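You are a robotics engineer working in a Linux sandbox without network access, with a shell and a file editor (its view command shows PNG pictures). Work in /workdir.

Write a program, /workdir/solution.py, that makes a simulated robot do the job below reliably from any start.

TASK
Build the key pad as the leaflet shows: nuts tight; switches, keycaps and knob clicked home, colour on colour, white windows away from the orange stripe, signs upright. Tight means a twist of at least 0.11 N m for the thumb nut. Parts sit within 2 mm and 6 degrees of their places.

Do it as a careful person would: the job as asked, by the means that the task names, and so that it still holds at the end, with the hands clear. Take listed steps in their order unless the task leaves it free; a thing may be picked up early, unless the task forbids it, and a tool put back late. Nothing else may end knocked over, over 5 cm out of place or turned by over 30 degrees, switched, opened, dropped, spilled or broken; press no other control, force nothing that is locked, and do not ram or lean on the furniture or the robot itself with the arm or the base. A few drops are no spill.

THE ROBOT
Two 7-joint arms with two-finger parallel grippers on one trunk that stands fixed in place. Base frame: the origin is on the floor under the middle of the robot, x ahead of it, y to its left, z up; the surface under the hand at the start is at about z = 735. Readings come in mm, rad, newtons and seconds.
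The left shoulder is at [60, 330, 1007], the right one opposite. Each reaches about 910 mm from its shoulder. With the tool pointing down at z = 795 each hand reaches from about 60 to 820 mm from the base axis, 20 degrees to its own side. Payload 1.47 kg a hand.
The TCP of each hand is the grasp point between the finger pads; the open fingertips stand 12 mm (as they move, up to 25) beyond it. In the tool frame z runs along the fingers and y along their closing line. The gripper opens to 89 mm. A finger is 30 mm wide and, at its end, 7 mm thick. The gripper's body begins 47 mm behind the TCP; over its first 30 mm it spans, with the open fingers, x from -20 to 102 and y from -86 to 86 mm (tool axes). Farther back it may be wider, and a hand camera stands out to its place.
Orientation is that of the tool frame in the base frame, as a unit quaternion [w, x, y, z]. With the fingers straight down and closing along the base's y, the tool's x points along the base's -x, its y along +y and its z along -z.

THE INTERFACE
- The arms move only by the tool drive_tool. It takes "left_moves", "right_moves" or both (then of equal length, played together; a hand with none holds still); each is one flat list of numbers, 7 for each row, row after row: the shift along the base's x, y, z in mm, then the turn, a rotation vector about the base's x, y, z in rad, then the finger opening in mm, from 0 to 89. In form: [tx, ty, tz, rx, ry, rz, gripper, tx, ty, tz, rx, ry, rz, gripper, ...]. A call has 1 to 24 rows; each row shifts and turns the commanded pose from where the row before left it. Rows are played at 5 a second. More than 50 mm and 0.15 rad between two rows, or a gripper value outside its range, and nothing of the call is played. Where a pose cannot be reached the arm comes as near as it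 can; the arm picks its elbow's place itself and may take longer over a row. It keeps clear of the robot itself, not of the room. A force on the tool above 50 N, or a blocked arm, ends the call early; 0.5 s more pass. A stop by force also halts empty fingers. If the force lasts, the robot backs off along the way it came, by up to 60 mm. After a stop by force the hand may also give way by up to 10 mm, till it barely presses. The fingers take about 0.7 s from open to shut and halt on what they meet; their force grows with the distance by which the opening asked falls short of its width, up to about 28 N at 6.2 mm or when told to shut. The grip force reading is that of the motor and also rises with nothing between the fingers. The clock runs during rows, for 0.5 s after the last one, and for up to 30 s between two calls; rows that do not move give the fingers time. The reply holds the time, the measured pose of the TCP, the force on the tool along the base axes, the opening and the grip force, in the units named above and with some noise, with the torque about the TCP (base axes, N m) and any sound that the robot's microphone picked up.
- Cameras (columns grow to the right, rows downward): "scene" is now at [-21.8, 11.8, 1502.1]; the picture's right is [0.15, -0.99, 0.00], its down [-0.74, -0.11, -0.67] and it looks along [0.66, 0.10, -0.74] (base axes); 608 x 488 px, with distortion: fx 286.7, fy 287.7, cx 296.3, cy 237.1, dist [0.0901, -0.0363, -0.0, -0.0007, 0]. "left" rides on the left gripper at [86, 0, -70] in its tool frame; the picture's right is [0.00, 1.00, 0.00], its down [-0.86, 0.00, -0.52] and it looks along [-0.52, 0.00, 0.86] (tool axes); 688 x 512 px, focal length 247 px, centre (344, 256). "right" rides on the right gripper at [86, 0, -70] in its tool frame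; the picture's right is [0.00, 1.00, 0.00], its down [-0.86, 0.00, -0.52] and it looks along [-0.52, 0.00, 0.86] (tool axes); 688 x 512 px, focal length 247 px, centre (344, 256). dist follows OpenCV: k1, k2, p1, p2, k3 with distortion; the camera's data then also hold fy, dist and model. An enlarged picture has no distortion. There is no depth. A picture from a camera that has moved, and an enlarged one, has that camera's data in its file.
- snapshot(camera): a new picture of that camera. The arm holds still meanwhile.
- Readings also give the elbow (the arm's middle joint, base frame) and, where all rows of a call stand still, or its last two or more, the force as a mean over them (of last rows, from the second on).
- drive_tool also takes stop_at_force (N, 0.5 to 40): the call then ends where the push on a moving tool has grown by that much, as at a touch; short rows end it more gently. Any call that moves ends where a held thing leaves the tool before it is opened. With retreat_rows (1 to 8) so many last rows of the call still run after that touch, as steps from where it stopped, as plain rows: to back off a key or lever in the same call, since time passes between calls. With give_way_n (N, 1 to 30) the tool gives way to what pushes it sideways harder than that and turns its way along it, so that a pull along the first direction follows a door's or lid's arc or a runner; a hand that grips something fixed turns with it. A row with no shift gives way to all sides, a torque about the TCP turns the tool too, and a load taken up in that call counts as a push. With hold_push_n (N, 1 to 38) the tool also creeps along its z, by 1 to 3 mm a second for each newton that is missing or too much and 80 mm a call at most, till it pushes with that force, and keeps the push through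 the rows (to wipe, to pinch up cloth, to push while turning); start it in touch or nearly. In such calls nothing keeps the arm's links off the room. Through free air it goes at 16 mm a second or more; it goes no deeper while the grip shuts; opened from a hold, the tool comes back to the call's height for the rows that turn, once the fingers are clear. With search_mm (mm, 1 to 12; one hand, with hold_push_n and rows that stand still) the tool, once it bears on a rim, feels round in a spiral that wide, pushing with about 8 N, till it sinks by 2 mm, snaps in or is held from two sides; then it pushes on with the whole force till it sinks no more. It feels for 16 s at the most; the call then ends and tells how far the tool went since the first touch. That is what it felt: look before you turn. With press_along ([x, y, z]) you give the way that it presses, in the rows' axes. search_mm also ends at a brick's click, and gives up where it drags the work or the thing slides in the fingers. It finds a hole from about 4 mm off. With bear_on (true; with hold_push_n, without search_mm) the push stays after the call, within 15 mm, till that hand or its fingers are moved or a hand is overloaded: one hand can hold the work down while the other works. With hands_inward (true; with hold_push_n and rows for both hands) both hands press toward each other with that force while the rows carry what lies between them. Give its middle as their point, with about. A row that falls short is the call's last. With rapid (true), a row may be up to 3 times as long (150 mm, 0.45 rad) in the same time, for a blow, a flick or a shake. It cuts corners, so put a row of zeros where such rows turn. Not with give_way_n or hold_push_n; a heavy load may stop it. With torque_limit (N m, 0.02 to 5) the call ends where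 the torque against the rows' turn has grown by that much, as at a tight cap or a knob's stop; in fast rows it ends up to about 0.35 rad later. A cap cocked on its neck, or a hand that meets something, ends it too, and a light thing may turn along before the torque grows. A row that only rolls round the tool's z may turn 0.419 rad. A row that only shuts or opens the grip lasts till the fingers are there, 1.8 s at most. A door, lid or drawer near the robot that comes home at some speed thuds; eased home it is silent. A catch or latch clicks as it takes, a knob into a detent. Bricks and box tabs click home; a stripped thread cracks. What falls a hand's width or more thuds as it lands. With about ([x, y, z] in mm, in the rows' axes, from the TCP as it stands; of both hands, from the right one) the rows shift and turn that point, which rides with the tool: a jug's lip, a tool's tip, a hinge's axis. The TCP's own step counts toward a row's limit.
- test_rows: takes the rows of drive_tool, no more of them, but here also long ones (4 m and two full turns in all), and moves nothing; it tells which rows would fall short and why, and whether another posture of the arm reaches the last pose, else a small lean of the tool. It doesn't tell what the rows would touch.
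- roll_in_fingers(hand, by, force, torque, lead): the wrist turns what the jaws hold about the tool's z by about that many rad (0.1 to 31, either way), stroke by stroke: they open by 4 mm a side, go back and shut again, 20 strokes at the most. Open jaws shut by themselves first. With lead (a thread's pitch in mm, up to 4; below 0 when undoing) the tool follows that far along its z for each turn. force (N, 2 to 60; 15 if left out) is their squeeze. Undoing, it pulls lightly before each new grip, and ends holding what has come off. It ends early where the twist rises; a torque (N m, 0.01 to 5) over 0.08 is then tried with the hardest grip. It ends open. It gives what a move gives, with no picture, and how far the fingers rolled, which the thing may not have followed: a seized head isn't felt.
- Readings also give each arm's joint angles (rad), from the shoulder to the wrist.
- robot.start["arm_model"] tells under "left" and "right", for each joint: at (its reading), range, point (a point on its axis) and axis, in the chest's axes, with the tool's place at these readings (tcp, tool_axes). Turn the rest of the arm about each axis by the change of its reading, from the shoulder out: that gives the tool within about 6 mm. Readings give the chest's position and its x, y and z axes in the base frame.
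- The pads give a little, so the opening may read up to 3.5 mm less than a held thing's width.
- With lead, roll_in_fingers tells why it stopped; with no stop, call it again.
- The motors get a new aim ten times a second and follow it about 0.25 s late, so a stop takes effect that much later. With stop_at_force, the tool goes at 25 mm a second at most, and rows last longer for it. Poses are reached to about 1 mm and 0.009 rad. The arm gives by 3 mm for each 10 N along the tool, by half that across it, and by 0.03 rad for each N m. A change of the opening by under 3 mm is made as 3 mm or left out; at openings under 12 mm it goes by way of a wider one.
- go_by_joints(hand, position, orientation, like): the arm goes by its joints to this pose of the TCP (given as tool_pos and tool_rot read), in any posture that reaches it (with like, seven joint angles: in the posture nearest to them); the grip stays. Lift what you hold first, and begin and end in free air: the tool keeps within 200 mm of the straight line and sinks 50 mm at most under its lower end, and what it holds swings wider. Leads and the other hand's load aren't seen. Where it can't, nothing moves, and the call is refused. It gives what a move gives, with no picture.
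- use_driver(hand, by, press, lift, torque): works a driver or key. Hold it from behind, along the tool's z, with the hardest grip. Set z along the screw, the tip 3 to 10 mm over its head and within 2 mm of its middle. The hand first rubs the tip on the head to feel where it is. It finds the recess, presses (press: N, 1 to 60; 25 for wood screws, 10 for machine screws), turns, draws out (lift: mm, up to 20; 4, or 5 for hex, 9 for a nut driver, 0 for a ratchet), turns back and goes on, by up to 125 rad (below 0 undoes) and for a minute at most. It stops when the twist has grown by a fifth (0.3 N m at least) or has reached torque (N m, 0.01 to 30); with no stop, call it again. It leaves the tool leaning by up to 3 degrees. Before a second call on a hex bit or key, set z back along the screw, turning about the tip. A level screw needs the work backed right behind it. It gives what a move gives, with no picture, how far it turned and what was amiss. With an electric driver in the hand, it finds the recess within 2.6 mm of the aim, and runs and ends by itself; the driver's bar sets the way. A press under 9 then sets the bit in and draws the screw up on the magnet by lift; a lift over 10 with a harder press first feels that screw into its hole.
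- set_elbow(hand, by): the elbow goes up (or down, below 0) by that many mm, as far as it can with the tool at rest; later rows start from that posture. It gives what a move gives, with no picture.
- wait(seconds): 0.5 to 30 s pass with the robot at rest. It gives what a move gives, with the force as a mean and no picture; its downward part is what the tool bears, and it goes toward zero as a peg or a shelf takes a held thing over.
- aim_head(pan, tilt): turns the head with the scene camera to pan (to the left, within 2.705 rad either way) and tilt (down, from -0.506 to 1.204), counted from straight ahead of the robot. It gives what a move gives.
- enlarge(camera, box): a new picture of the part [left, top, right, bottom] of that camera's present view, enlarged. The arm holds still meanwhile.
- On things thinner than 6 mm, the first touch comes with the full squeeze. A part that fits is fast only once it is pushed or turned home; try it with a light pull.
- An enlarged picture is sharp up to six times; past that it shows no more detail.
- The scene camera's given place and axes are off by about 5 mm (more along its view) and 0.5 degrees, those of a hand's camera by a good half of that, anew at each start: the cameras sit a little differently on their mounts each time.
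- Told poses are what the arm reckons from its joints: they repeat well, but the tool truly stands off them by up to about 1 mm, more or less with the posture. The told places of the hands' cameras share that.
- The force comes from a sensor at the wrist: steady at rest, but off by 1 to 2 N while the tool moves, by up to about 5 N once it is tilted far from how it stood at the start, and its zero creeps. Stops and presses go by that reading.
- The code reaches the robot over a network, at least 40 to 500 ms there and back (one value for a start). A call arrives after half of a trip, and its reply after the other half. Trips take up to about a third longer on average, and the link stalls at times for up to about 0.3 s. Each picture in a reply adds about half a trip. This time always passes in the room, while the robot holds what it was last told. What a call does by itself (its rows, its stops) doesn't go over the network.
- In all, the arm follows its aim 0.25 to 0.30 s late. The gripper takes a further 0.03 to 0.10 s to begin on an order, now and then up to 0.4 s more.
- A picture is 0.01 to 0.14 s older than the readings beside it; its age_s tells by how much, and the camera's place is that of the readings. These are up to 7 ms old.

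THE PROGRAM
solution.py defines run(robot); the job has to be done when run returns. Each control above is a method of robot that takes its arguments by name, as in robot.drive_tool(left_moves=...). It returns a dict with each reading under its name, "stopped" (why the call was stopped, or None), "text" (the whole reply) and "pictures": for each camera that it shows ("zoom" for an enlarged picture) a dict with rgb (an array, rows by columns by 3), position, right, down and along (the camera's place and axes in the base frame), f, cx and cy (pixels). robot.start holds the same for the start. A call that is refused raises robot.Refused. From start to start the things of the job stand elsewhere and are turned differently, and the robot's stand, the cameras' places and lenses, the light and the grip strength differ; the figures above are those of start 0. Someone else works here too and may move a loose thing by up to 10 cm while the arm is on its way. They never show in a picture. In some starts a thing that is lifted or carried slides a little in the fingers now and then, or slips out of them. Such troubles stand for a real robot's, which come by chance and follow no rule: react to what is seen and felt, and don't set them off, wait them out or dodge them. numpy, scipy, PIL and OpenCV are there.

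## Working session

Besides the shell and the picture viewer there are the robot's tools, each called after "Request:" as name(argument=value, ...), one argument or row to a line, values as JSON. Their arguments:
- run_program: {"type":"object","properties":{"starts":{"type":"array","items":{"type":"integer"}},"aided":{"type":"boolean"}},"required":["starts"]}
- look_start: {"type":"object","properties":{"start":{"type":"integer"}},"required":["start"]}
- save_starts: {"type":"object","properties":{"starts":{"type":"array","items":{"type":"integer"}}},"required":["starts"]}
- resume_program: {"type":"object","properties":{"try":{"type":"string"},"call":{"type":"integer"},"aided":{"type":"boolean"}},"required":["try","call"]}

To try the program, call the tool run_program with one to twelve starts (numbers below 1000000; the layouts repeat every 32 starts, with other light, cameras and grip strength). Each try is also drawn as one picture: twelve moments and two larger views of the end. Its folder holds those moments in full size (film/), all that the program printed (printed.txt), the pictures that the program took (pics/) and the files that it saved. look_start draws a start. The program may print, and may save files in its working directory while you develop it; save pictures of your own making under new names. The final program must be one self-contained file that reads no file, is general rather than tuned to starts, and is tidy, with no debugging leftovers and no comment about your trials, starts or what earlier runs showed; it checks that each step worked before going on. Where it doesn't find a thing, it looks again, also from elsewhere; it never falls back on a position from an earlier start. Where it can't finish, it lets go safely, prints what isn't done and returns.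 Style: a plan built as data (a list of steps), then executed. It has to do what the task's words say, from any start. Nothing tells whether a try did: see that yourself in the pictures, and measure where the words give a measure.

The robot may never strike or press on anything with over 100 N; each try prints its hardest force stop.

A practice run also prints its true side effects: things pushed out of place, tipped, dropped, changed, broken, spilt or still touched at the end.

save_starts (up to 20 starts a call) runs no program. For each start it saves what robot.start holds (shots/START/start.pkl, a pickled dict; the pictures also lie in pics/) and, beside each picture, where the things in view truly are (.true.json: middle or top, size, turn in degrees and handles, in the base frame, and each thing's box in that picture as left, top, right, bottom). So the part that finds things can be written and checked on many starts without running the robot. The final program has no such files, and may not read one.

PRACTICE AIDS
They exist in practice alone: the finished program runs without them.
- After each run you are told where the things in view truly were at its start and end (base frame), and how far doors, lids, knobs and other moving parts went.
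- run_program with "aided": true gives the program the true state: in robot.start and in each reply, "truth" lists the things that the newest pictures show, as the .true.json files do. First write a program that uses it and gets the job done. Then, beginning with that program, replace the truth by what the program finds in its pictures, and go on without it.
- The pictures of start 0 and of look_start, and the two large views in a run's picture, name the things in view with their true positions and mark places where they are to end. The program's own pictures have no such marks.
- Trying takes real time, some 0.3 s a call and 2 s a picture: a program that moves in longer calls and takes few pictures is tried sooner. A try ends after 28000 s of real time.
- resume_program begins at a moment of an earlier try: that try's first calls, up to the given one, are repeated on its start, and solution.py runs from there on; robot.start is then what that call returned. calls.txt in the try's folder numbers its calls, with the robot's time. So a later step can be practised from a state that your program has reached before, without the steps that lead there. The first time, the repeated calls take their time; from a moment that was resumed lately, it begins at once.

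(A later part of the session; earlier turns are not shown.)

```bash
cd /workdir && cat src/i_job.py
```

```text
# ---------------------------------------------------------------- handling things

STATIONS = {"left": [(570, 500), (640, 290), (570, 70)], "right": [(640, -30), (570, -260)]}
SITE = np.array([430.0, 0.0])
IN_HAND = (1.0, 0.5, 1.0, 3, 5, 3)
ON_ITS_FEET = (2, 2, 0.4, 0.2, 0.2, 1)
AIMS = [(0, 0), (1, 0), (-1, 0), (0, 1), (0, -1), (2, 0), (-2, 0), (1, 1), (-1, -1), (1, -1), (-1, 1)]
STROKE, TWIST, LEAD = 2.8, 0.16, 0.8    # for the nuts: rad, N m, mm a turn


def lies_on(point, thing):
    local = apply(inverse(thing.pose), point)
    return local[2] > 3 and np.all(np.abs(local[:2]) < thing.shape.corners.max(0)[:2] + 2)


class Hands:
    """Looks at things, takes them and puts them down."""

    def __init__(self, robot):
        self.robot, self.things = robot, all_things()
        self.arms = [Arm(robot, name) for name in STATIONS]
        self.base, self.outdated = self.things["base"], True
        self.shunned = []   # grasps that have failed
        self.offered = None     # the part that was last held over the base

    def relief(self, *left_out):
        held = [arm.load for arm in self.arms]
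        return Relief([thing for thing in self.things.values() if thing not in (*left_out, *held)])

    def route(self, arm, goal, opening, *further):
        """A clear way to the goal, from where the arm also reaches the further poses, or None."""
        ways = islice(routes(arm, self.relief(), goal, opening), 3)
        return next((way for way in ways if arm.reaches([*way, *further])), None)

    def travel(self, arm, goals, opening):
        """Goes to the first of these poses to which there is a way."""
        for goal in islice(goals, 12):
            if way := self.route(arm, goal, opening):
                return arm.go(*way, opening=opening)
        self.park(arm)
        raise Setback(f"there is no way for the {arm.name} hand")

    def park(self, arm):
        """Brings an arm to rest; where there is no straight way, it rises and goes by its joints."""
        if not arm.resting():
            arm.move(*self.route(arm, arm.rest, arm.opening) or [shifted(arm.pose, max(930 - arm.pose[2, 3], 0) * UP)])
        if arm.pose[2, 3] > 900 and (arm.wound_up() or not arm.resting()):
            arm.unwind()
        if not arm.resting():
            raise Setback(f"the {arm.name} hand does not come to rest")

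    def call(self, arm):
        """Gives one arm the table to itself."""
        for other in self.arms:
            if other is not arm or arm.wound_up():
                self.park(other)
        return arm

    def survey(self):
        """Finds all things from above."""
        views, axes = [], leaned(180.0, 25.0)
        for arm in sorted(self.arms, key=Arm.resting):
            pictures = []
            for station in STATIONS[self.call(arm).name]:
                eye = np.r_[station + RANDOM.uniform(-25, 25, 2) * (arm.balance is not None), 1120]
                self.travel(arm, [frame(eye - axes @ CAMERA[:3, 3], axes)], OPEN)
                pictures.append(arm.overlook())
            if arm.balance is None:
                arm.calibrate(pictures)
            views += map(arm.view, pictures)
        finder = Finder(views, self.things.values())
        for thing in self.things.values():
            if not thing.shape.fine:
                fit = finder.search(thing, WORK_AREA, self.guesses(thing))
                self.follow(thing, fit.pose if fit.score >= thing.kind.good else None)
        guesses = {thing: self.guesses(thing) for thing in self.things.values() if thing.shape.fine}
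        for thing in guesses:
            thing.pose = None
        for demand, thing in product((1, 0.7), guesses):
            if thing.pose is None and (fit := finder.search(thing, WORK_AREA, guesses[thing])).score >= demand * thing.kind.good:
                thing.pose = fit.pose
        for thing in self.things.values():
            thing.missed_at = None
        self.outdated = False

    def guesses(self, thing):
        """Where the thing was last, and its place on the base if it has been over that."""
        return [thing.pose, self.base.pose @ thing.place if thing is self.offered and self.base.pose is not None else None]

    def riders(self, host):
        """The small parts that lie on a large one."""
        held = [arm.load for arm in self.arms]
        return [thing for thing in self.things.values()
                if thing.shape.fine and thing not in held and thing.pose is not None and lies_on(thing.middle, host)]

    def follow(self, host, pose):
        """Notes a large thing's new pose. What lies on it has gone along."""
        if host.pose is not None and pose is not None:
            for rider in self.riders(host):
                rider.pose = pose @ inverse(host.pose) @ rider.pose
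        host.pose = pose

    def close_views(self, arm, point, fine):
        """Two views of a place, from different sides."""
        views, (distance, span) = [], (170, 110) if fine else (230, 260)
        for _ in range(2):
            sights = [unit(view.eye - point) for view in views]
            self.travel(arm, viewpoints(arm, self.relief(), point, distance, sights), OPEN)
            views.append(arm.look(point, span))
        return views

    def refit(self, host, views, screens, needed=True):
        """Follows a small shift of the base or a tray. If it is needed and not there, the table is out of date."""
        pose = frame(np.r_[host.pose[:2, 3], TABLE], rot_z(yaw_of(host.pose)))
        moved, close = shoved(host.shape, pose, views, screens), (1.5, 1.2, 1, 0.7)
        pose, support = max((refine(host.shape, start, views, reaches, ON_ITS_FEET, screens=screens) for start, reaches
                             in ((pose, close), (moved, close), (moved, (3, 2, 1.5, *close)))), key=lambda fit: fit[1])
        if support > (0.5 if host is self.base else 0.33):
            self.follow(host, pose)
        elif needed:
            self.outdated = True
            raise Setback(f"the {host.name} is not where it was")

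    def locate(self, arm, thing):
        """Finds the thing exactly, and its neighbours with it."""
        middle = thing.middle
        views = self.close_views(arm, middle, thing.shape.fine)
        finder = Finder(views, self.things.values())
        near = [other for other in finder.others(thing) if norm(other.middle - middle) < other.shape.radius + 35]
        for host in near:
            if host.kind in (BASE, TRAY):
                self.refit(host, views, [other.placed() for other in (thing, *near) if other is not host],
                           host is self.base and thing.shape.fine and lies_on(middle, host))
        fit = finder.search(thing, middle[:2] + np.array([[-45.0], [45.0]]), self.guesses(thing))
        if fit.score < thing.kind.good or (thing.shape.fine and fit.support < 0.45):
            self.outdated, thing.missed_at = True, middle
            raise Setback(f"the {thing.name} is not where it was")
        thing.pose, thing.turn_known = fit.pose, fit.turn_known
        for other in near:
            if other.shape.fine and (fit := finder.fit(other, other.pose)).score >= other.kind.good:
                other.pose = fit.pose

    def choose_grasp(self, arm, thing, offers):
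        """The best grasp to which the arm has a way, with that way."""
        tried = list(self.shunned)
        for grasp in islice(ranked_grasps(thing, arm, self.relief(thing), offers), 3000):
            if all(turn_between(grasp.tool, tool) > 12 or norm(grasp.tool[:3, 3] - tool[:3, 3]) > 25 for tool in tried):
                if way := self.route(arm, shifted(grasp.tool, 35 * way_in(grasp.tool)), grasp.opening, grasp.tool):
                    return grasp, way
                tried.append(grasp.tool)
                if len(tried) > len(self.shunned) + 10:
                    break
        self.coax(arm, thing)
        raise Setback(f"the {arm.name} hand had no grasp on the {thing.name}")

    def coax(self, arm, thing):
        """Pushes a part that is hemmed in a little way."""
        for tool, stroke in pushes(thing, arm, self.relief(thing))[:8]:
            if way := self.route(arm, shifted(tool, 35 * UP), 0, tool, shifted(tool, stroke)):
                arm.go(*way, opening=0)
                arm.go(tool, shift=3, stop_at_force=5)
                arm.move(shifted(tool, stroke), shift=3, stop_at_force=8)
                return arm.move(shifted(arm.pose, -stroke / 10), shifted(arm.pose, 35 * UP - stroke / 10), shift=12)

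    def take(self, arm, thing, offers):
        """Takes up a thing that has just been located."""
        seen, thing.pose = thing.pose, self.relief(thing).rested(thing)
        grasp, way = self.choose_grasp(arm, thing, offers)
        arm.go(*way, opening=grasp.opening)
        view = arm.look(thing.middle, 70 if thing.shape.fine else 260)
        screens = [other.placed() for other in self.things.values() if other is not thing and other.pose is not None]
        seen, support = refine(thing.shape, seen, [view], (3, 2, 1.2, 0.8), (1, 1, 0.5, 1, 1, 1), screens=screens)
        if support < 0.25:
            self.outdated = True
            raise Setback(f"the {thing.name} is no longer there")
        tool = shifted(grasp.tool, apply(seen, thing.shape.middle) - thing.middle)
        grip, out = gripped(thing, grasp.hold, grasp.tool), way_in(tool)
        self.shunned.append(tool)
        if not arm.move(shifted(tool, 9 * out), stop_at_force=8)["stopped"]:
            arm.move(tool, shift=1.5, stop_at_force=5)
        short = (arm.pose[:3, 3] - tool[:3, 3]) @ out
        if short > 2.5:
            raise Setback(f"the fingers met something on the way to the {thing.name}")
        arm.jaws(grasp.width - 10)
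        if not -5 < arm.width - grasp.width < 8:
            arm.jaws(grasp.opening)
            raise Setback(f"the fingers did not close on the {thing.name}")
        grip = shifted(grip, apply(inverse(arm.pose), tool[:3, 3]) * [1, 0, 1])
        if arm.move(shifted(arm.pose, 35 * UP), shift=5, stop_at_force=20 if thing is self.base else 5)["stopped"] or not arm.holding():
            arm.jaws(grasp.opening)
            raise Setback(f"the {thing.name} did not come along")
        arm.load, arm.grip = thing, grip
        self.shunned = []
        self.in_hand(arm, arm.look(apply(arm.pose @ arm.grip, thing.shape.middle), 50 if thing.shape.fine else 260))

    def in_hand(self, arm, view):
        """The held thing's pose in the tool's frame, as a view shows it. If it has slid, that becomes its grip."""
        thing, tool = arm.load, arm.pose
        finder, guess = Finder([view], [thing]), tool @ arm.grip
        fit = finder.settle(thing, guess, finder.nearby(thing, apply(guess, thing.shape.middle)), IN_HAND, tool[:3, :3])
        slid = finder.fit(thing, guess)
        if slid.score > max(fit.score + 0.15, thing.kind.good):
            fit = slid
        if fit.support < 0.35:
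            return arm.grip
        if thing.kind.symmetry == 4 and not fit.turn_known:
            fit.pose = min(fit.pose @ QUARTERS, key=lambda pose: turn_between(pose, guess))
        if fit is slid:
            arm.grip = inverse(tool) @ fit.pose
        return inverse(tool) @ fit.pose

    def goals(self, arm, offers):
        """The places for the held thing, best first."""
        relief, width = self.relief(), round(arm.width + 0.5)
        for offer in offers:
            yield from islice(seatings(arm, relief, arm.grip, width, offer, slack=1), 4)
        wish = 470, 230 if arm.load.kind is SWITCH else 230 * arm.side
        yield from layings(arm, relief, width, wish + RANDOM.uniform(-25, 25, 2))

    def put(self, arm, offers):
        """Puts the held thing into the best place that it can go to. Gives that goal."""
        for goal in self.goals(arm, offers):
            tool = goal.pose @ inverse(arm.grip)
            hover, across = shifted(tool, (goal.seat.entry + 22) * UP), goal.pose[:3, 1]
            if goal.host and not arm.load.shape.fine:   # a large part hides its seat, unless that is to the camera's side
                hover = shifted(hover, across * (-75 if across @ tool[:3, 0] > 0.5 else 75))
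            if way := self.route(arm, hover, arm.opening, tool):
                self.offered = arm.load if goal.host is self.base else self.offered
                arm.go(*way, sweep=8 if arm.load.shape.fine else 4, shift=45 if arm.load.shape.fine else 20)
                self.lower(arm, goal)
                self.let_go(arm)
                return goal
        self.park(arm)
        raise Setback(f"there is no place for the {arm.load.name}")

    def line_up(self, arm, goal, aim):
        """Brings the held thing right over its seat, watching both. Gives its pose in the tool's frame."""
        thing, grip, over = arm.load, arm.grip, np.r_[aim, goal.seat.entry + 2]
        for _ in range(5):
            thing.pose = arm.pose @ grip
            if goal.host:
                view = arm.look((thing.middle + goal.pose[:3, 3]) / 2, 90 if thing.shape.fine else 260)
                grip = self.in_hand(arm, view)
                thing.pose = arm.pose @ grip
                if thing.shape.fine or norm(thing.pose[:2, 3] - goal.pose[:2, 3]) > 50:
                    self.refit(goal.host, [view], [thing.placed()])
            miss = goal.pose[:3, 3] + over - thing.pose[:3, 3]
            if norm(miss[:2]) < (0.6 if goal.host else 3) and abs(miss[2]) < 2:
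                break
            pose = goal.pose if thing.kind.symmetry or not goal.host else frame(goal.pose[:3, 3], rot_z(yaw_of(thing.pose)))
            if turn_between(pose, thing.pose) > 15:
                raise Setback(f"the {thing.name} has turned in the fingers")
            tool = shifted(pose, over) @ inverse(grip)
            arm.go(*[shifted(tool, -miss[2] * UP)] * int(norm(miss[:2]) > 5), tool, shift=15, stop_at_force=12)
        return grip

    def lower(self, arm, goal):
        """Lowers the held thing until its seat has it; after a miss it tries a little to the side."""
        for aside in AIMS if goal.host else AIMS[:1]:
            grip = self.line_up(arm, goal, arm.pose[:2, :2] @ aside)
            start = arm.pose
            depth = (start @ grip)[2, 3] - goal.pose[2, 3] - goal.rise + (1 if goal.host else 2.5)
            arm.move(shifted(start, -depth * UP), shift=1, stop_at_force=5)
            if not arm.holding():
                raise Setback(f"the {arm.load.name} has slipped out")
            if (arm.pose @ grip)[2, 3] - goal.pose[2, 3] < goal.seat.caught:
                return
            arm.go(start)
        raise Setback(f"the {arm.load.name} does not go into its place")

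    def let_go(self, arm):
        arm.load.pose, arm.load = arm.pose @ arm.grip, None
        arm.jaws(arm.width + 6)
        arm.go(shifted(arm.pose, 35 * way_in(arm.pose)), shift=12)

    def recover(self):
        """Gets the hands up and empty."""
        for arm in self.arms:
            arm.read(self.robot.wait(seconds=0.5))
            if arm.load and not arm.holding():
                fall = self.relief().above(apply(arm.pose @ arm.grip, arm.load.shape.corners), 0).min()
                arm.load.pose, arm.load = shifted(arm.pose @ arm.grip, -max(fall, 0) * UP), None
            if self.relief().room(arm.pose, arm.width, 6) < 20:
                if not arm.load:
                    arm.move(shifted(arm.pose, 35 * way_in(arm.pose)), shift=12)
                elif arm.move(shifted(arm.pose, 35 * UP), shift=5, stop_at_force=20 if arm.load is self.base else 5)["stopped"]:
                    self.let_go(arm)
            if arm.load:
                self.put(self.call(arm), [])

    def leave(self, arm):
        """Brings an arm to rest. What it still holds is first set down where it is."""
        if arm.load:
            arm.move(shifted(arm.pose, (TABLE - arm.pose[2, 3]) * UP), shift=3, stop_at_force=5)
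            self.let_go(arm)
        self.park(arm)


# ---------------------------------------------------------------- the job

class Builder(Hands):
    """Each action does one handling of a thing, and tells whether its step is done."""

    def __init__(self, robot):
        super().__init__(robot)
        self.misses = 0
        self.trust = 0.0    # how high the step's part may seem to stand, after what was felt in fastening it

    def attend(self, thing):
        """Calls the nearer arm, or now and then the other, and has it locate the thing."""
        near, far = sorted(self.arms, key=lambda arm: max(norm(arm.shoulder - thing.middle), 640) + 10 * arm.resting())
        arm = self.call(far if self.misses % 3 == 2 and norm(far.shoulder - thing.middle) < 850 else near)
        expected = thing.middle
        self.locate(arm, thing)
        if norm(thing.middle - expected) > 25:
            self.locate(arm, thing)
        return arm

    def clear(self, carrier, but=None):
        """Takes one small part off a large one that it lies on. Tells whether there was none."""
        for rider in self.riders(carrier):
            if rider is not but:
                arm = self.attend(rider)
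                if lies_on(rider.middle, carrier):
                    self.take(arm, rider, [])
                    self.put(arm, [])
                return False
        return True

    def offers(self, thing):
        turns = frame(axes=rot_z(YAWS))
        offers = [Goal(thing.place @ turns[:1 if thing.kind.symmetry else None], thing.kind.seat, self.base, 100)]
        tray = self.things["switch tray"]
        if thing.kind is SWITCH and tray.pose is not None:
            holes = raised(np.array(FOAM_HOLES), FOAM_TOP + 4.5)
            holes = holes[self.relief(thing).above(apply(tray.pose, holes), 12) > 0]
            offers.append(Goal((frame(holes)[:, None] @ turns).reshape(-1, 4, 4), IN_FOAM, tray, 70))
        return offers[not thing.turn_known:]

    def offset(self, thing):
        """How far the thing is from its place: sideways, upward, and in degrees."""
        pose = inverse(self.base.pose @ thing.place) @ thing.pose
        turned = turn_between(QUARTERS[:1 if thing.turn_known else 4], pose).min() if thing.kind.symmetry else tilt_of(pose)
        return norm(pose[:2, 3]), pose[2, 3], turned

    def draw_near(self, base):
        """Brings the base to a free spot that both hands reach."""
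        if not self.clear(base):
            return False
        arm = self.attend(base)
        spots, free = self.relief(base).open_spots()
        spot = spots[np.argmin(norm(spots[:, :2] - SITE) + 10 * np.maximum(110 - free, 0))]
        if norm(base.pose[:3, 3] - spot) < 40:
            return True
        offers = [Goal(frame([spot], rot_z(-90.0)), BASE.seat, worth=100)]
        self.take(arm, base, offers)
        self.put(arm, offers)
        return False

    def install(self, thing, fasten=None):
        if not (self.clear(self.base, thing) and (thing.shape.fine or self.clear(thing))):
            return False
        arm = self.attend(thing)
        aside, above, turned = self.offset(thing)
        allowed = self.trust if fasten else 2.8
        if allowed and above < allowed and aside < 3 and turned < 6:
            self.base.shape.add(self.things.pop(thing.name).shape, thing.place).done()
            return True
        if fasten and aside < 3 and above < thing.kind.seat.caught + 1 and turned < 12:
            self.trust = min(self.trust + fasten(arm, thing), 2.5)
        else:
            self.trust, offers = 0.0, self.offers(thing)
            self.take(arm, thing, offers)
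            self.put(arm, offers)
        return False

    def over(self, arm, thing, tips, opening, roll=0):
        """Brings the hand over a part's place, closing across the pad. Gives its pose with the fingertips at that height."""
        point = apply(self.base.pose @ thing.place, [0, 0, tips + tip(opening)])
        tools = frame(point, attitude(yaw_of(self.base.pose) + np.array([90, 270])))
        self.travel(arm, shifted(tools[np.argsort(np.abs(arm.roll(tools) - roll))], 25 * UP), opening)
        return tools[turn_between(tools, arm.pose).argmin()]

    def press(self, arm, thing):
        """Presses a part with the shut fingers, harder each time, until it clicks."""
        arm.go(self.over(arm, thing, thing.shape.corners[:, 2].max() + self.offset(thing)[1] + 2, 0), stop_at_force=10)
        clicked = any(arm.play([[0.0] * 7] * 8, hold_push_n=force).get("heard") for force in (12, 24, 36))
        arm.move(shifted(arm.pose, 36 * UP), shift=12)
        return 2.5 if clicked else 0.6

    def tighten(self, arm, nut):
        """Rolls a nut down its stud until the twist says that it is tight. The hand turns back above the knob's shaft."""
        gap = max(self.offset(nut)[1], 0)
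        tool = self.over(arm, nut, gap + 7.5, 28, 80)
        for _ in range(28):
            arm.go(shifted(tool, 14 * UP))
            arm.go(tool, shift=5, stop_at_force=10)
            reply = arm.read(self.robot.roll_in_fingers(hand=arm.name, by=STROKE, force=15, torque=TWIST, lead=LEAD))
            drift, width = arm.pose[:3, 3] - tool[:3, 3], arm.width
            arm.go(shifted(arm.pose, 14 * UP), opening=max(width, 28), shift=7)
            if not 24 < width < 33 or norm(drift) > 6:
                break
            if "rose to the torque" in reply["text"]:
                arm.go(shifted(arm.pose, 20 * UP))
                return 2.0
            sink = min(gap, LEAD * STROKE / (2 * np.pi))
            gap, tool = gap - sink, shifted(tool, np.r_[drift[:2] / 2, -sink])
        raise Setback(f"the {nut.name} does not get tight")

    def lay(self, thing):
        return self.install(thing)

    def screw(self, thing):
        return self.install(thing, self.tighten)

    def click(self, thing):
        return self.install(thing, self.press)

    def carry_out(self, action, name):
        """Repeats an action until its step is done, looking over the table again where that is needed."""
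        thing, self.misses, self.trust = self.things[name], 0, 0.0
        for _ in range(40):
            try:
                if self.misses:
                    self.recover()
                if self.outdated or thing.pose is None or self.base.pose is None:
                    self.survey()
                if thing.pose is None or self.base.pose is None:
                    raise Setback("it was not found, or the base was not")
                if action(self, thing):
                    return True
            except (Setback, self.robot.Refused) as trouble:
                print(f"{name}: {trouble}")
                self.misses += 1
                self.outdated |= self.misses % 3 == 0
                if self.misses > 12:
                    break
        return False

    def finish(self):
        for action in (self.recover, *(partial(self.leave, arm) for arm in self.arms)):
            try:
                action()
            except (Setback, self.robot.Refused) as trouble:
                print(trouble)


PLAN = [(Builder.draw_near, "base"), (Builder.lay, "board"), (Builder.lay, "plate"),
        (Builder.screw, "left nut"), (Builder.screw, "right nut"),
        *((Builder.click, f"{colour} switch") for colour in KEYS),
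        *((Builder.click, f"{colour} keycap") for colour in KEYS),
        (Builder.click, "knob")]


def run(robot):
    builder = Builder(robot)
    left = list(dropwhile(lambda step: builder.carry_out(*step), PLAN))
    builder.finish()
    print("Not done: " + ", ".join(f"{action.__name__} {name}" for action, name in left) if left else "The key pad is built.")
```

```bash
cd /workdir && cat src/d_view.py src/e_things.py
```

```text
# ---------------------------------------------------------------- pictures

def chroma(rgb):
    """Hue (degrees), saturation and brightness."""
    red, green, blue = np.moveaxis(rgb, -1, 0)
    bright = rgb.max(-1)
    a, b = (red - (green + blue) / 2) / (bright + 12), 0.866 * (green - blue) / (bright + 12)
    return np.degrees(np.arctan2(b, a)), np.hypot(a, b), bright


def colour_balance(views):
    """The gains that give the wooden table in these views its usual colour."""
    rgb = np.vstack([view.rgb[view.clear > 0][::7] for view in views]).astype(np.float32)
    hue, saturation, bright = chroma(rgb)
    wood = np.median(rgb[(np.abs(hue - 33) < 12) & (np.abs(saturation - 0.52) < 0.17) & (bright > 60)], axis=0)
    return (np.array([1.4, 1.0, 0.52]) * wood[1] / wood).astype(np.float32)


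class View:
    """A picture with the camera's true place, and with a mask of where nothing stands in the way."""

    def __init__(self, rgb, pose, f, centre, balance=1.0, covers=()):
        self.rgb, self.pose, self.eye, self.balance = rgb, pose, pose[:3, 3], balance
        self.f, self.centre, self.size = f, np.asarray(centre, float), np.array(rgb.shape[1::-1])
        self.clear = np.zeros(rgb.shape[:2], np.uint8)
        self.clear[2:-2, 2:-2] = 1
        for corners in covers:
            self.cover(corners)

    def cover(self, corners):
        outline = np.clip(self.project(corners), -2e4, 2e4).astype(np.int32)
        cv2.fillConvexPoly(self.clear, cv2.convexHull(outline), 0)

    def recast(self, axes, corner, pitch, size, covers=()):
        """The picture on a grid in a plane: the first two axes, from a corner point, at a pitch in mm."""
        local = (corner - self.eye) @ axes
        f, centre = local[2] / pitch, -local[:2] / pitch
        lenses = [np.array([[k, 0, c[0]], [0, k, c[1]], [0, 0, 1]]) for k, c in ((self.f, self.centre), (f, centre))]
        warp, size = lenses[1] @ axes.T @ self.pose[:3, :3] @ inverse(lenses[0]), tuple(int(n) for n in size)
        shrink = pitch * self.scale(corner + axes[:, :2] @ size * pitch / 2)
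        rgb = cv2.GaussianBlur(self.rgb, (0, 0), 0.4 * min(shrink, 20)) if shrink > 1.3 else self.rgb
        view = View(cv2.warpPerspective(rgb, warp, size, borderMode=cv2.BORDER_REPLICATE),
                    frame(self.eye, axes), f, centre, self.balance, covers)
        view.clear &= cv2.warpPerspective(self.clear, warp, size, flags=cv2.INTER_NEAREST)
        return view

    def around(self, point, radius, pitch, covers=()):
        axes = rot(swing(self.pose[:3, 2], point - self.eye)) @ self.pose[:3, :3]
        return self.recast(axes, point - axes @ [radius, radius, 0], pitch, [2 * radius / pitch] * 2, covers)

    @cached_property
    def tone(self):
        return cv2.GaussianBlur(np.sqrt(self.rgb.astype(np.float32) + 4) * 16, (0, 0), 0.9)

    @cached_property
    def paints(self):
        """How strongly each pixel speaks for each of the PAINTS rather than for the background, from -1 to 1."""
        hue, saturation, bright = chroma(cv2.GaussianBlur(self.rgb.astype(np.float32), (0, 0), 0.5) * self.balance)
        blur = 1 + np.square(25 / (bright + 1))
        off_grey = np.square(saturation) + 0.03 - 0.34 * saturation * np.cos(np.radians(hue - 42))
        layers = np.zeros((len(PAINTS), *bright.shape), np.float32)
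        layers[GREY] = np.exp(-0.5 * off_grey / 0.11 ** 2 / blur)
        for k, (h, dh, s, ds) in enumerate(TINTS.values(), WOOD):
            layers[k] = np.exp(-0.5 * (np.square(wrap(hue - h) / dh) + np.square((saturation - s) / ds)) / blur)
        layers /= layers.sum(0) + 0.03
        light = np.clip((bright - 55) / 40, 0, 1)
        layers[0], layers[LIGHT], layers[DARK] = 0.15, layers[GREY] * light, np.maximum(layers[GREY], bright < 35) * (1 - light)
        for k, layer in enumerate(layers):
            usual = max(cv2.mean(layer, self.clear)[0] * (k <= WOOD), 0.15)
            layer[:] = np.log(0.85 * layer / usual + 0.15) / 1.9 * self.clear
        return layers

    @cached_property
    def edges(self):
        """The edge at each pixel as a complex number: its clearness, turned by twice its direction."""
        slope = cv2.Sobel(self.tone, -1, 0, 1) - 1j * cv2.Sobel(self.tone, -1, 1, 0)
        field = (slope ** 2).sum(2) / ((np.abs(slope) ** 2).sum(2) + 30 ** 2) * cv2.erode(self.clear, np.ones((3, 3)))
        return cv2.GaussianBlur(field.real, (0, 0), 0.8) + 1j * cv2.GaussianBlur(field.imag, (0, 0), 0.8)

    def project(self, points):
        local = (points - self.eye) @ self.pose[:3, :3]
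        return local[..., :2] / np.maximum(local[..., 2:], 1.0) * self.f + self.centre

    def scale(self, point):
        """Pixels to the mm at a point."""
        return self.f / max((point - self.eye) @ self.pose[:3, 2], 1.0)

    def cells(self, points):
        cell = np.clip(np.rint(self.project(points)), 0, self.size - 1).astype(int)
        return cell[..., 1], cell[..., 0]

    def sees(self, points):
        return self.clear[self.cells(points)] > 0

    def edges_fit(self, poses, points, tangents):
        """How well the picture's edges run along the tangents at these points, for each of a stack of poses."""
        ways = unit(self.project(apply(poses, points + tangents)) - self.project(apply(poses, points)))
        return (self.edges[self.cells(apply(poses, points))] * (ways @ [1, -1j]) ** 2).real.mean(1)

    def shown(self, shape, pose, screens):
        """Which of the shape's edge points are in view."""
        index = shape.seen_edges(apply(inverse(pose), self.eye))
        index = index[self.sees(apply(pose, shape.points[index]))]
        for screen in screens:
            index = index[~screen.hides(apply(pose, shape.points[index]), self.eye)]
        return index

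    def trace(self, shape, pose, reach, slip, screens):
        """The picture's edges within reach (mm) of the shape's: points, pixels, normals, strengths."""
        index = self.shown(shape, pose, screens)
        points = apply(pose, shape.points[index])
        if len(index) < 4:
            return index[:0], np.zeros((0, 2)), np.zeros((0, 2)), np.zeros(0)
        scale, pixels = self.scale(points.mean(0)), self.project(points)
        along = unit(self.project(points + 0.01 * shape.tangents[index] @ pose[:3, :3].T) - pixels)
        normals, pixels = along[:, ::-1] * [1, -1], pixels + slip * scale
        span = max(2, round(reach * scale))
        steps = np.arange(-span - 2, span + 3)
        grid = (pixels[:, None, None] + normals[:, None, None] * steps[:, None, None]
                + along[:, None, None] * np.array([[-1.5], [0], [1.5]])).reshape(len(index), -1, 2).astype(np.float32)
        tones = cv2.remap(self.tone, grid, None, cv2.INTER_LINEAR, borderMode=cv2.BORDER_REPLICATE)
        tones = tones.reshape(len(index), len(steps), 3, 3)
        rise = norm((tones[:, 2:] - tones[:, :-2]).mean(2))
        before, here, after = rise[:, :-2], rise[:, 1:-1], rise[:, 2:]
        peaks = (here >= before) & (here > after) & (here > 4)
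        best = np.where(peaks, np.sqrt(here) * np.exp(-(steps[2:-2] / span) ** 2), 0).argmax(1)
        pick = np.arange(len(index)), best
        bend = np.minimum(before[pick] - 2 * here[pick] + after[pick], -1e-6)
        offset = steps[best + 2] + np.clip(0.5 * (before[pick] - after[pick]) / bend, -1, 1)
        return index, pixels + normals * offset[:, None], normals, np.minimum(here[pick] / 15, 1) * peaks[pick]


# ---------------------------------------------------------------- fitting

def nudged(pose, step, pivot):
    """The pose shifted by step[:3] and turned by step[3:] about one of its own points."""
    axes = rot(step[..., 3:]) @ pose[..., :3, :3]
    return frame(apply(pose, pivot) + step[..., :3] - axes @ pivot, axes)


def refine(shape, pose, views, reaches, leeway, axes=np.eye(3), slip=0.4, screens=()):
    """Fits a pose to the edges in the views. Gives the pose and the share of its edges that were found.

    leeway tells how far it may stray along (mm) and about (degrees) the given axes. Each view may slip
    a little on its own, as the arm's readings do, and the shape may swell by about a tenth of a mm.
    screens are things that may hide it.
    """
    count = len(views)
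    spreads = np.r_[leeway[:3], np.radians(leeway[3:]), max(0.08 / shape.radius, 0.002), [slip if count > 1 else 1e-3] * 2 * count]
    prior = np.diag(1 / spreads)
    prior[:6, :6] = prior[:6, :6] @ np.kron(np.eye(2), axes.T)
    state, start, found, total = np.zeros(len(prior)), pose, 0.0, 0.0
    for reach in reaches:
        traces = [view.trace(shape, pose, reach, state[7 + 2 * k:9 + 2 * k], screens) for k, view in enumerate(views)]
        for _ in range(3):
            lhs = prior.T @ prior
            rhs, found, total = -lhs @ state, 0.0, 0.0
            for k, (view, (index, pixels, normals, strengths)) in enumerate(zip(views, traces)):
                if len(index) == 0:
                    continue
                points = apply(pose, shape.points[index])
                scale, now, arms = view.scale(points.mean(0)), view.project(points), points - apply(pose, shape.middle)
                pull = np.c_[normals, -dot(normals, now - view.centre) / view.f] @ view.pose[:3, :3].T
                pull *= (view.f / scale / ((points - view.eye) @ view.pose[:3, 2]))[:, None]
                rows = np.zeros((len(index), len(state)))
                rows[:, :7] = np.c_[pull, np.cross(arms, pull), dot(arms, pull)]
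                rows[:, 7 + 2 * k:9 + 2 * k] = normals
                miss = dot(pixels - now, normals) / scale - rows[:, 6:] @ state[6:]
                noise = np.hypot(0.15, 0.6 / scale)
                trust = shape.weights[index] * strengths
                weights = trust / (1 + (miss / max(reach / 3, noise)) ** 2) ** 2 / (2 * noise) ** 2
                lhs, rhs = lhs + rows.T @ (rows * weights[:, None]), rhs + rows.T @ (weights * miss)
                found += trust @ np.exp(-0.5 * (miss / (1.5 * noise)) ** 2)
                total += shape.weights[index].sum()
            state += np.linalg.solve(lhs, rhs)
            pose = nudged(start, state[:6], shape.middle)
    return pose, found / max(total, 12.0)


# ---------------------------------------------------------------- the things of the job

TABLE = 735.0
WORK_AREA = np.array([[290.0, -480.0], [1010.0, 760.0]])
LOOSE, TILTING, STANDING = (3, 3, 3, 20, 20, 20), (5, 5, 4, 8, 8, 4), (5, 5, 1, 0.3, 0.3, 4)


@dataclass(frozen=True)
class Hold:
    """A piece of a part that the pads can close on."""
    centre: tuple
    size: tuple
    across: int             # the part's axis along which they close
    bite: tuple             # how far the pads reach past the centre: at least, as wished, at most
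    slide: float = 0.0      # how far the centre may move along the part's x
    cost: float = 0.0


@dataclass(frozen=True)
class Seat:
    """How a part goes into its place. Heights count from where it ends up."""
    floor: float            # of what the fingers must stay above
    entry: float            # at which it first meets its guide
    caught: float           # below which the guide has it
    drop: float             # from which it may be let go
    lean: float             # degrees that the hand may lean there
    firm: float = 99.0      # that the fingertips have to reach down to, for a grip that bears a bump


@dataclass(frozen=True)
class Kind:
    level: float            # height above the table at which it is searched for
    rest: float             # height of its origin, as a rule
    leeway: tuple           # how loosely a first guess holds: mm along and degrees about x, y, z
    symmetry: int = 1       # how often its outline repeats in a turn; 0 if it is round
    colour: float = 1.0     # how much its paint counts beside its edges
    good: float = 0.55      # the least score of a fit that is believed
    holds: tuple = ()
    seat: Seat = None


LEAFLET = Kind(3, 0, (20, 20, 1, 0.5, 0.5, 3))
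TRAY = Kind(13, 0, STANDING)
BASE = Kind(18, 0, STANDING, holds=(Hold((0, 0, 8), (31, 72, 12), 1, (1, 5, 6.5), 10),), seat=Seat(0, 3, 12, 1, 25))
BOARD = Kind(17, 16, TILTING, seat=Seat(-5.5, 17, 11, 5, 35),
             holds=(Hold((0, 0, 0.8), (31, 56, 1.6), 1, (1.8, 4, 5.5), 50),
                    Hold((*SHAFT, 15), (6, 6, 8), 0, (3, 6, 7), cost=25)))
PLATE = Kind(21, 16, TILTING, seat=Seat(0, 15.5, 9.5, 6, 35),
             holds=(Hold((0, 0, 2.5), (31, 56, 4.9), 1, (0.2, 3, 4), 60),))
NUT = Kind(13, 3, LOOSE, 0, 0.4, 0.5, seat=Seat(-4, 8, 6.7, 0.5, 15, 8.5),
           holds=(Hold((0, 0, 8), (18.8, 18.8, 4), 1, (-2, 4, 5.5)), Hold((0, 0, 6), (8, 8, 12), 2, (0, 4, 5), cost=15)))
SWITCH = Kind(13, 10, LOOSE, 4, 1.0, 0.7, seat=Seat(0, 8, 5.5, 4, 20),
              holds=(Hold((0, 0, 0), (15.65, 15.65, 4), 1, (-4.5, 2, 4)), Hold((0, 0, 1.3), (5, 5, 18), 2, (1, 4, 5), cost=20)))
KEYCAP = Kind(13, 3, LOOSE, 4, 1.0, 0.9, seat=Seat(-5.4, 5, 3.1, 1, 12, 6.5),
              holds=(Hold((0, 0, 5), (17.6, 17.6, 4), 1, (-5.2, 3, 4)), Hold((0, 0, 6), (12, 12, 12.2), 2, (0, 4, 5), cost=15)))
KNOB = Kind(20, 3, LOOSE, 0, 0.15, 0.5, seat=Seat(-2.5, 13, 9, 3, 20),
            holds=(Hold((0, 0, 10), (21.6, 21.6, 4), 1, (-2, 5, 7)), Hold((0, 0, 9), (12, 12, 17.4), 2, (0, 4, 5), cost=15)))
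IN_FOAM = Seat(-4.5, 3.5, 2.2, 2, 62)
ON_TABLE = Seat(0, 3, 9, 5, 62)


@dataclass(eq=False)
class Thing:
    name: str
    kind: Kind
    shape: Shape
    place: np.ndarray = None        # on the base
    pose: np.ndarray = None         # where it was last seen
    turn_known: bool = True
    missed_at: np.ndarray = None    # where a close look has just failed to find it

    @property
    def middle(self):
        return apply(self.pose, self.shape.middle)

    def placed(self):
        return Shape(1).add(self.shape, self.pose, edges=False)


def all_things():
    things = [Thing("leaflet", LEAFLET, leaflet_shape()),
              Thing("switch tray", TRAY, tray_shape([(-30, 47.5, 8, 114), (60, 47.5, 8, 114)], True)),
              Thing("keycap tray", TRAY, tray_shape([(-45, 72, 8, 64), (45, 72, 8, 64)], False)),
              Thing("base", BASE, base_shape()),
              Thing("board", BOARD, board_shape(), frame((0, 0, BOARD_SEAT))),
              Thing("plate", PLATE, plate_shape(), frame((0, 0, PLATE_SEAT)))]
    things += [Thing(f"{side} nut", NUT, nut_shape(), frame((*stud, PLATE_TOP)))
               for side, stud in zip(("left", "right"), STUDS)]
    things += [Thing(f"{colour} keycap", KEYCAP, cap_shape(colour), frame((*at, CAP_SEAT))) for colour, at in KEYS.items()]
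    things += [Thing(f"{colour} switch", SWITCH, switch_shape(colour), frame((*at, PLATE_TOP))) for colour, at in KEYS.items()]
    things.append(Thing("knob", KNOB, knob_shape(), frame((*SHAFT, KNOB_SEAT))))
    return {thing.name: thing for thing in things}
```

```bash
cd /workdir && cat dev/ed.py && cat dev/regsurvey.py && cat /tmp/x3.py && cat dev/hook.py | head -80; ls runs | tr '\n' ' '; df -h . | tail -1
```

```text
import re
def sub(f,a,b,n=1):
    s=open(f).read(); assert s.count(a)>=1,(f,a); assert n==0 or s.count(a)==n,(f,a,s.count(a)); open(f,'w').write(s.replace(a,b))
def cut(f,a,b,new=''):
    s=open(f).read(); i=s.index(a); j=s.index(b,i+1); open(f,'w').write(s[:i]+new+s[j:])
"""re-run the first survey of logged runs; print parts that are missing, weak or differ from the logged close look"""
exec(open('/workdir/dev/core.py').read())
for run in sys.argv[1:]:
    L=open(f'/workdir/runs/{run}/log.txt').read(); c=int(re.findall(r'\[(\d+)\] survey',L)[0]); V=rsurvey(run,c); T=rstate(run,c)
    W=all_things(); F=Finder(V,W.values()); S={}
    for t in W.values():
        if not t.shape.fine: f=F.search(t,WORK_AREA,[]); t.pose=f.pose if f.score>=t.kind.good else None; S[t.name]=f.score
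    for demand,t in product((1,.7),[t for t in W.values() if t.shape.fine]):
        if t.pose is None:
            f=F.search(t,WORK_AREA,[]); S[t.name]=f.score
            if f.score>=demand*t.kind.good: t.pose=f.pose
    o=[]
    for n,t in W.items():
        d=99 if t.pose is None else min([norm(t.middle-x.middle) for m,x in T.items() if x.pose is not None and (m==n or 'nut' in m and 'nut' in n)]+[98])
        if d>4 or S[n]<t.kind.good+.2: o.append(f'{n} s{S[n]:.2f} d{d:.0f}')
    print(run,'; '.join(o),flush=True)
_D.dropped = {}; _laying = laying
def laying(thing, grips, width):
    if thing.name in ('knob', 'right nut') and 0 < _D.dropped.get(thing, 0) < 3:
        grips = grips @ nudged(frame(), np.r_[0, 0, 0, np.pi, 0, 0], thing.shape.middle)
    return _laying(thing, grips, width)
@_wrap(Hands, 'take')
def _(real, s, arm, t, offers):
    if t in _D.dropped and tilt_of(t.pose) > 150: _D.dropped[t] = 9
    return real(s, arm, t, offers)
@_wrap(Hands, 'put')
def _(real, s, arm, offers):
    t = arm.load
    if t.kind in (NUT, KNOB) and t not in _D.dropped:
        _D.dropped[t] = 1
        s.travel(arm, [frame((470, 220 * arm.side, 790 + RANDOM.uniform(0, 50)), leaned(y, 60.)) for y in (180., 150., 210.)], arm.opening)
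        arm.jaws(40); raise Setback('test drop')
    try: return real(s, arm, offers)
    finally:
        if t in _D.dropped: _D.dropped[t] += 2


# ================================================================ DEV HOOK
import os, pickle, time, traceback
np.set_printoptions(precision=1, suppress=True, linewidth=200)
class _D: call = 0; t = 0.0; truth = {}; t0 = time.time(); cpu = time.process_time(); step = 0; looks = {}
_print = print
def log(*a):
    with open('log.txt', 'a') as f: _print(f'[{_D.call}]', *a, file=f)
def print(*a): log('!!', *a)
def _ps(T): return 'None' if T is None else f'{T[:3,3]} t{tilt_of(T):.0f} y{yaw_of(T):.0f}'
class _Robot:
    def __init__(s, r): s.r, s.start, s.Refused = r, r.start, r.Refused
    def __getattr__(s, n):
        def f(**k):
            _D.call += 1
            try: o = getattr(s.r, n)(**k)
            except s.r.Refused as e: log('REFUSED', n, str(e)[:200]); raise
            _D.t = o.get('time_s', _D.t)
            for t in o.get('truth', []): _D.truth.setdefault(_D.call, []).append(t)
            if o.get('stopped') or o.get('heard') or 'hold_push_n' in k or n == 'roll_in_fingers':
                a = k.get('hand') or ('left' if 'left_moves' in k else 'right')
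                log('  ', n[:5], {q: v for q, v in k.items() if 'moves' not in q and q != 'hand'} if n[0] != 'r' else o.get(a + '_joint angles')[6], o.get(a + '_tool_pos'), 'F', o.get(a + '_wrist_force'), 'w', o.get(a + '_gripper_width'), 'HEARD ' + o['heard'] if o.get('heard') else '', (o.get('stopped') or '')[:62].split('hand): ')[-1], *([l[-130:] for l in o['text'].split('\n') if 'roll' in l or 'search' in l] if n == 'roll_in_fingers' or 'search_mm' in k else []))
            if n == 'test_rows' and 'every row is in reach' not in o: log('   unreachable', o['text'][:140].replace('\n', ' '))
            return o
        return f
def _ov(tag, v, shape, pose, crop, text=''):
    try:
        idx = shape.seen_edges(apply(inverse(pose), v.eye)); X = apply(pose, shape.points[idx]); u = v.project(X)[v.sees(X)]
        im = v.rgb[..., ::-1].copy(); size = 300
        if crop: m = v.project(apply(pose, shape.middle)); z = size / 2 / (crop * v.scale(apply(pose, shape.middle)))
        else: m, z = v.size / 2, size / v.size[1]
        im = cv2.warpAffine(im, np.array([[z, 0, size / 2 - z * m[0]], [0, z, size / 2 - z * m[1]]]), (size, size), flags=cv2.INTER_AREA); u = (u - m) * z + size / 2
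        for q in u: cv2.circle(im, tuple((q * 16).astype(int)), 8, (0, 255, 0), -1, cv2.LINE_AA, 4)
        for c, w in (((0, 0, 0), 3), ((0, 255, 255), 1)): cv2.putText(im, f'{getattr(v,"call",0)} {tag} {text}', (3, 13), 0, .42, c, w)
        cv2.imwrite(f'ov/{getattr(v,"call",0):04d}_{tag}.jpg', im)
    except Exception as e: log('ov failed', e)
def _wrap(cls, name):
    def deco(f):
        real = getattr(cls, name); setattr(cls, name, lambda *a, **k: f(real, *a, **k))
    return deco
def _true(thing, calls):
    key = {'base': 'key pad base', 'board': 'circuit board', 'plate': 'switch plate', 'knob': 'volume knob', 'left nut': 'thumb nut', 'right nut': 'thumb nut'}.get(thing.name, thing.name.replace(' switch', ' key switch'))
    c = [t for k in calls for t in _D.truth.get(k, []) if t['name'] == key]
    if not c or thing.pose is None: return ''
    t = min(c, key=lambda t: norm(thing.middle - t['centre']))
    return f"| err {thing.middle - t['centre']} true t{t['tilt']} y{t['yaw']}"
@_wrap(Arm, 'look')
def _(real, s, *a):
    v = real(s, *a); v.call = _D.call
    _D.looks[v.call] = dict(arm=s.name, pose=v.pose, f=v.f, centre=v.centre, balance=v.balance, width=s.width, mount=s.mount, load=s.load and s.load.name, grip=s.grip)
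    return v
@_wrap(Finder, 'search')
def _(real, s, thing, *a):
    _D.fit = f = real(s, thing, *a); _D.views = s.views; return f
@_wrap(Hands, 'survey')
def _(real, s):
    real(s); log('survey; missing', [t.name for t in s.things.values() if t.pose is None])
@_wrap(Hands, 'locate')
def _(real, s, arm, thing):
    old = thing.middle
    try: real(s, arm, thing)
    finally:
        if hasattr(_D, 'fit') and hasattr(_D.views[0], 'call'):
            f = _D.fit
            off = np.array(s.offset(thing)) if thing.place is not None and thing.pose is not None else None
            log(f'locate {thing.name} {arm.name[0]} s{f.score:.2f}', 'known' if f.turn_known else 'TURN?', _ps(f.pose), 'moved', apply(f.pose, thing.shape.middle) - old if f.pose is not None else '', f'OFFSET {off}' if off is not None and off[0] < 8 else '', _true(thing, [v.call for v in _D.views]))
            for v in _D.views:
                if f.pose is not None: _ov('loc', v, thing.shape, f.pose, 28 if thing.shape.fine else 100, f'{thing.name} {f.score:.2f}')
@_wrap(Hands, 'choose_grasp')
def _(real, s, arm, thing, offers):
    g, way = real(s, arm, thing, offers); gr = inverse(g.tool) @ thing.pose
    log(f'  grasp worth {g.worth:.0f} w{g.width:.0f}+{g.opening - g.width:.0f} lean {angle(g.tool[:3, 2], -UP):.0f} rel {angle(gr[:3, 2], -UP):.0f} at {gr[:3, 3]} strain {arm.strain(g.tool):.2f} roll {arm.roll(g.tool):.0f} way {len(way)}')
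    return g, way
_refine = refine
def refine(shape, pose, views, reaches, *a, **k):
    out, sup = _refine(shape, pose, views, reaches, *a, **k)
    if reaches == (3, 2, 1.2, 0.8):
        log(f'  hover e{sup:.2f} shift', apply(out, shape.middle) - apply(pose, shape.middle)); _ov('hov', views[0], shape, out, 28 if shape.fine else 100, f'{sup:.2f}')
    _D.support = sup; getattr(_D, 'sups', []).append(round(float(sup), 2))
002_start1 003_start0 004_start0 005_start0 006_start0 007_start0 008_start0 009_start1 009_start2 009_start4 009_start5 010_start10 010_start13 010_start14 010_start15 010_start6 011_start0 012_start0 013_start0 014_start0 015_start0 015_start10 015_start12 015_start15 015_start2 015_start3 015_start6 015_start8 016_start0 017_start0 017_start10 017_start3 017_start8 018_start0 018_start10 018_start3 018_start8 019_start0 019_start1 019_start2 019_start3 019_start4 019_start5 019_start6 019_start8 020_start5 021_start1 021_start10 021_start11 021_start12 021_start13 021_start14 021_start15 021_start35 021_start5 021_start7 021_start8 021_start9 022_start1 022_start10 022_start12 022_start13 022_start34 022_start38 022_start5 022_start8 023_start16 023_start17 023_start18 023_start19 023_start20 023_start21 023_start22 023_start23 024_start21 025_start0 026_start17 026_start19 026_start20 026_start21 026_start34 026_start38 /dev/vda        252G  7.1G   75G   9% /
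```

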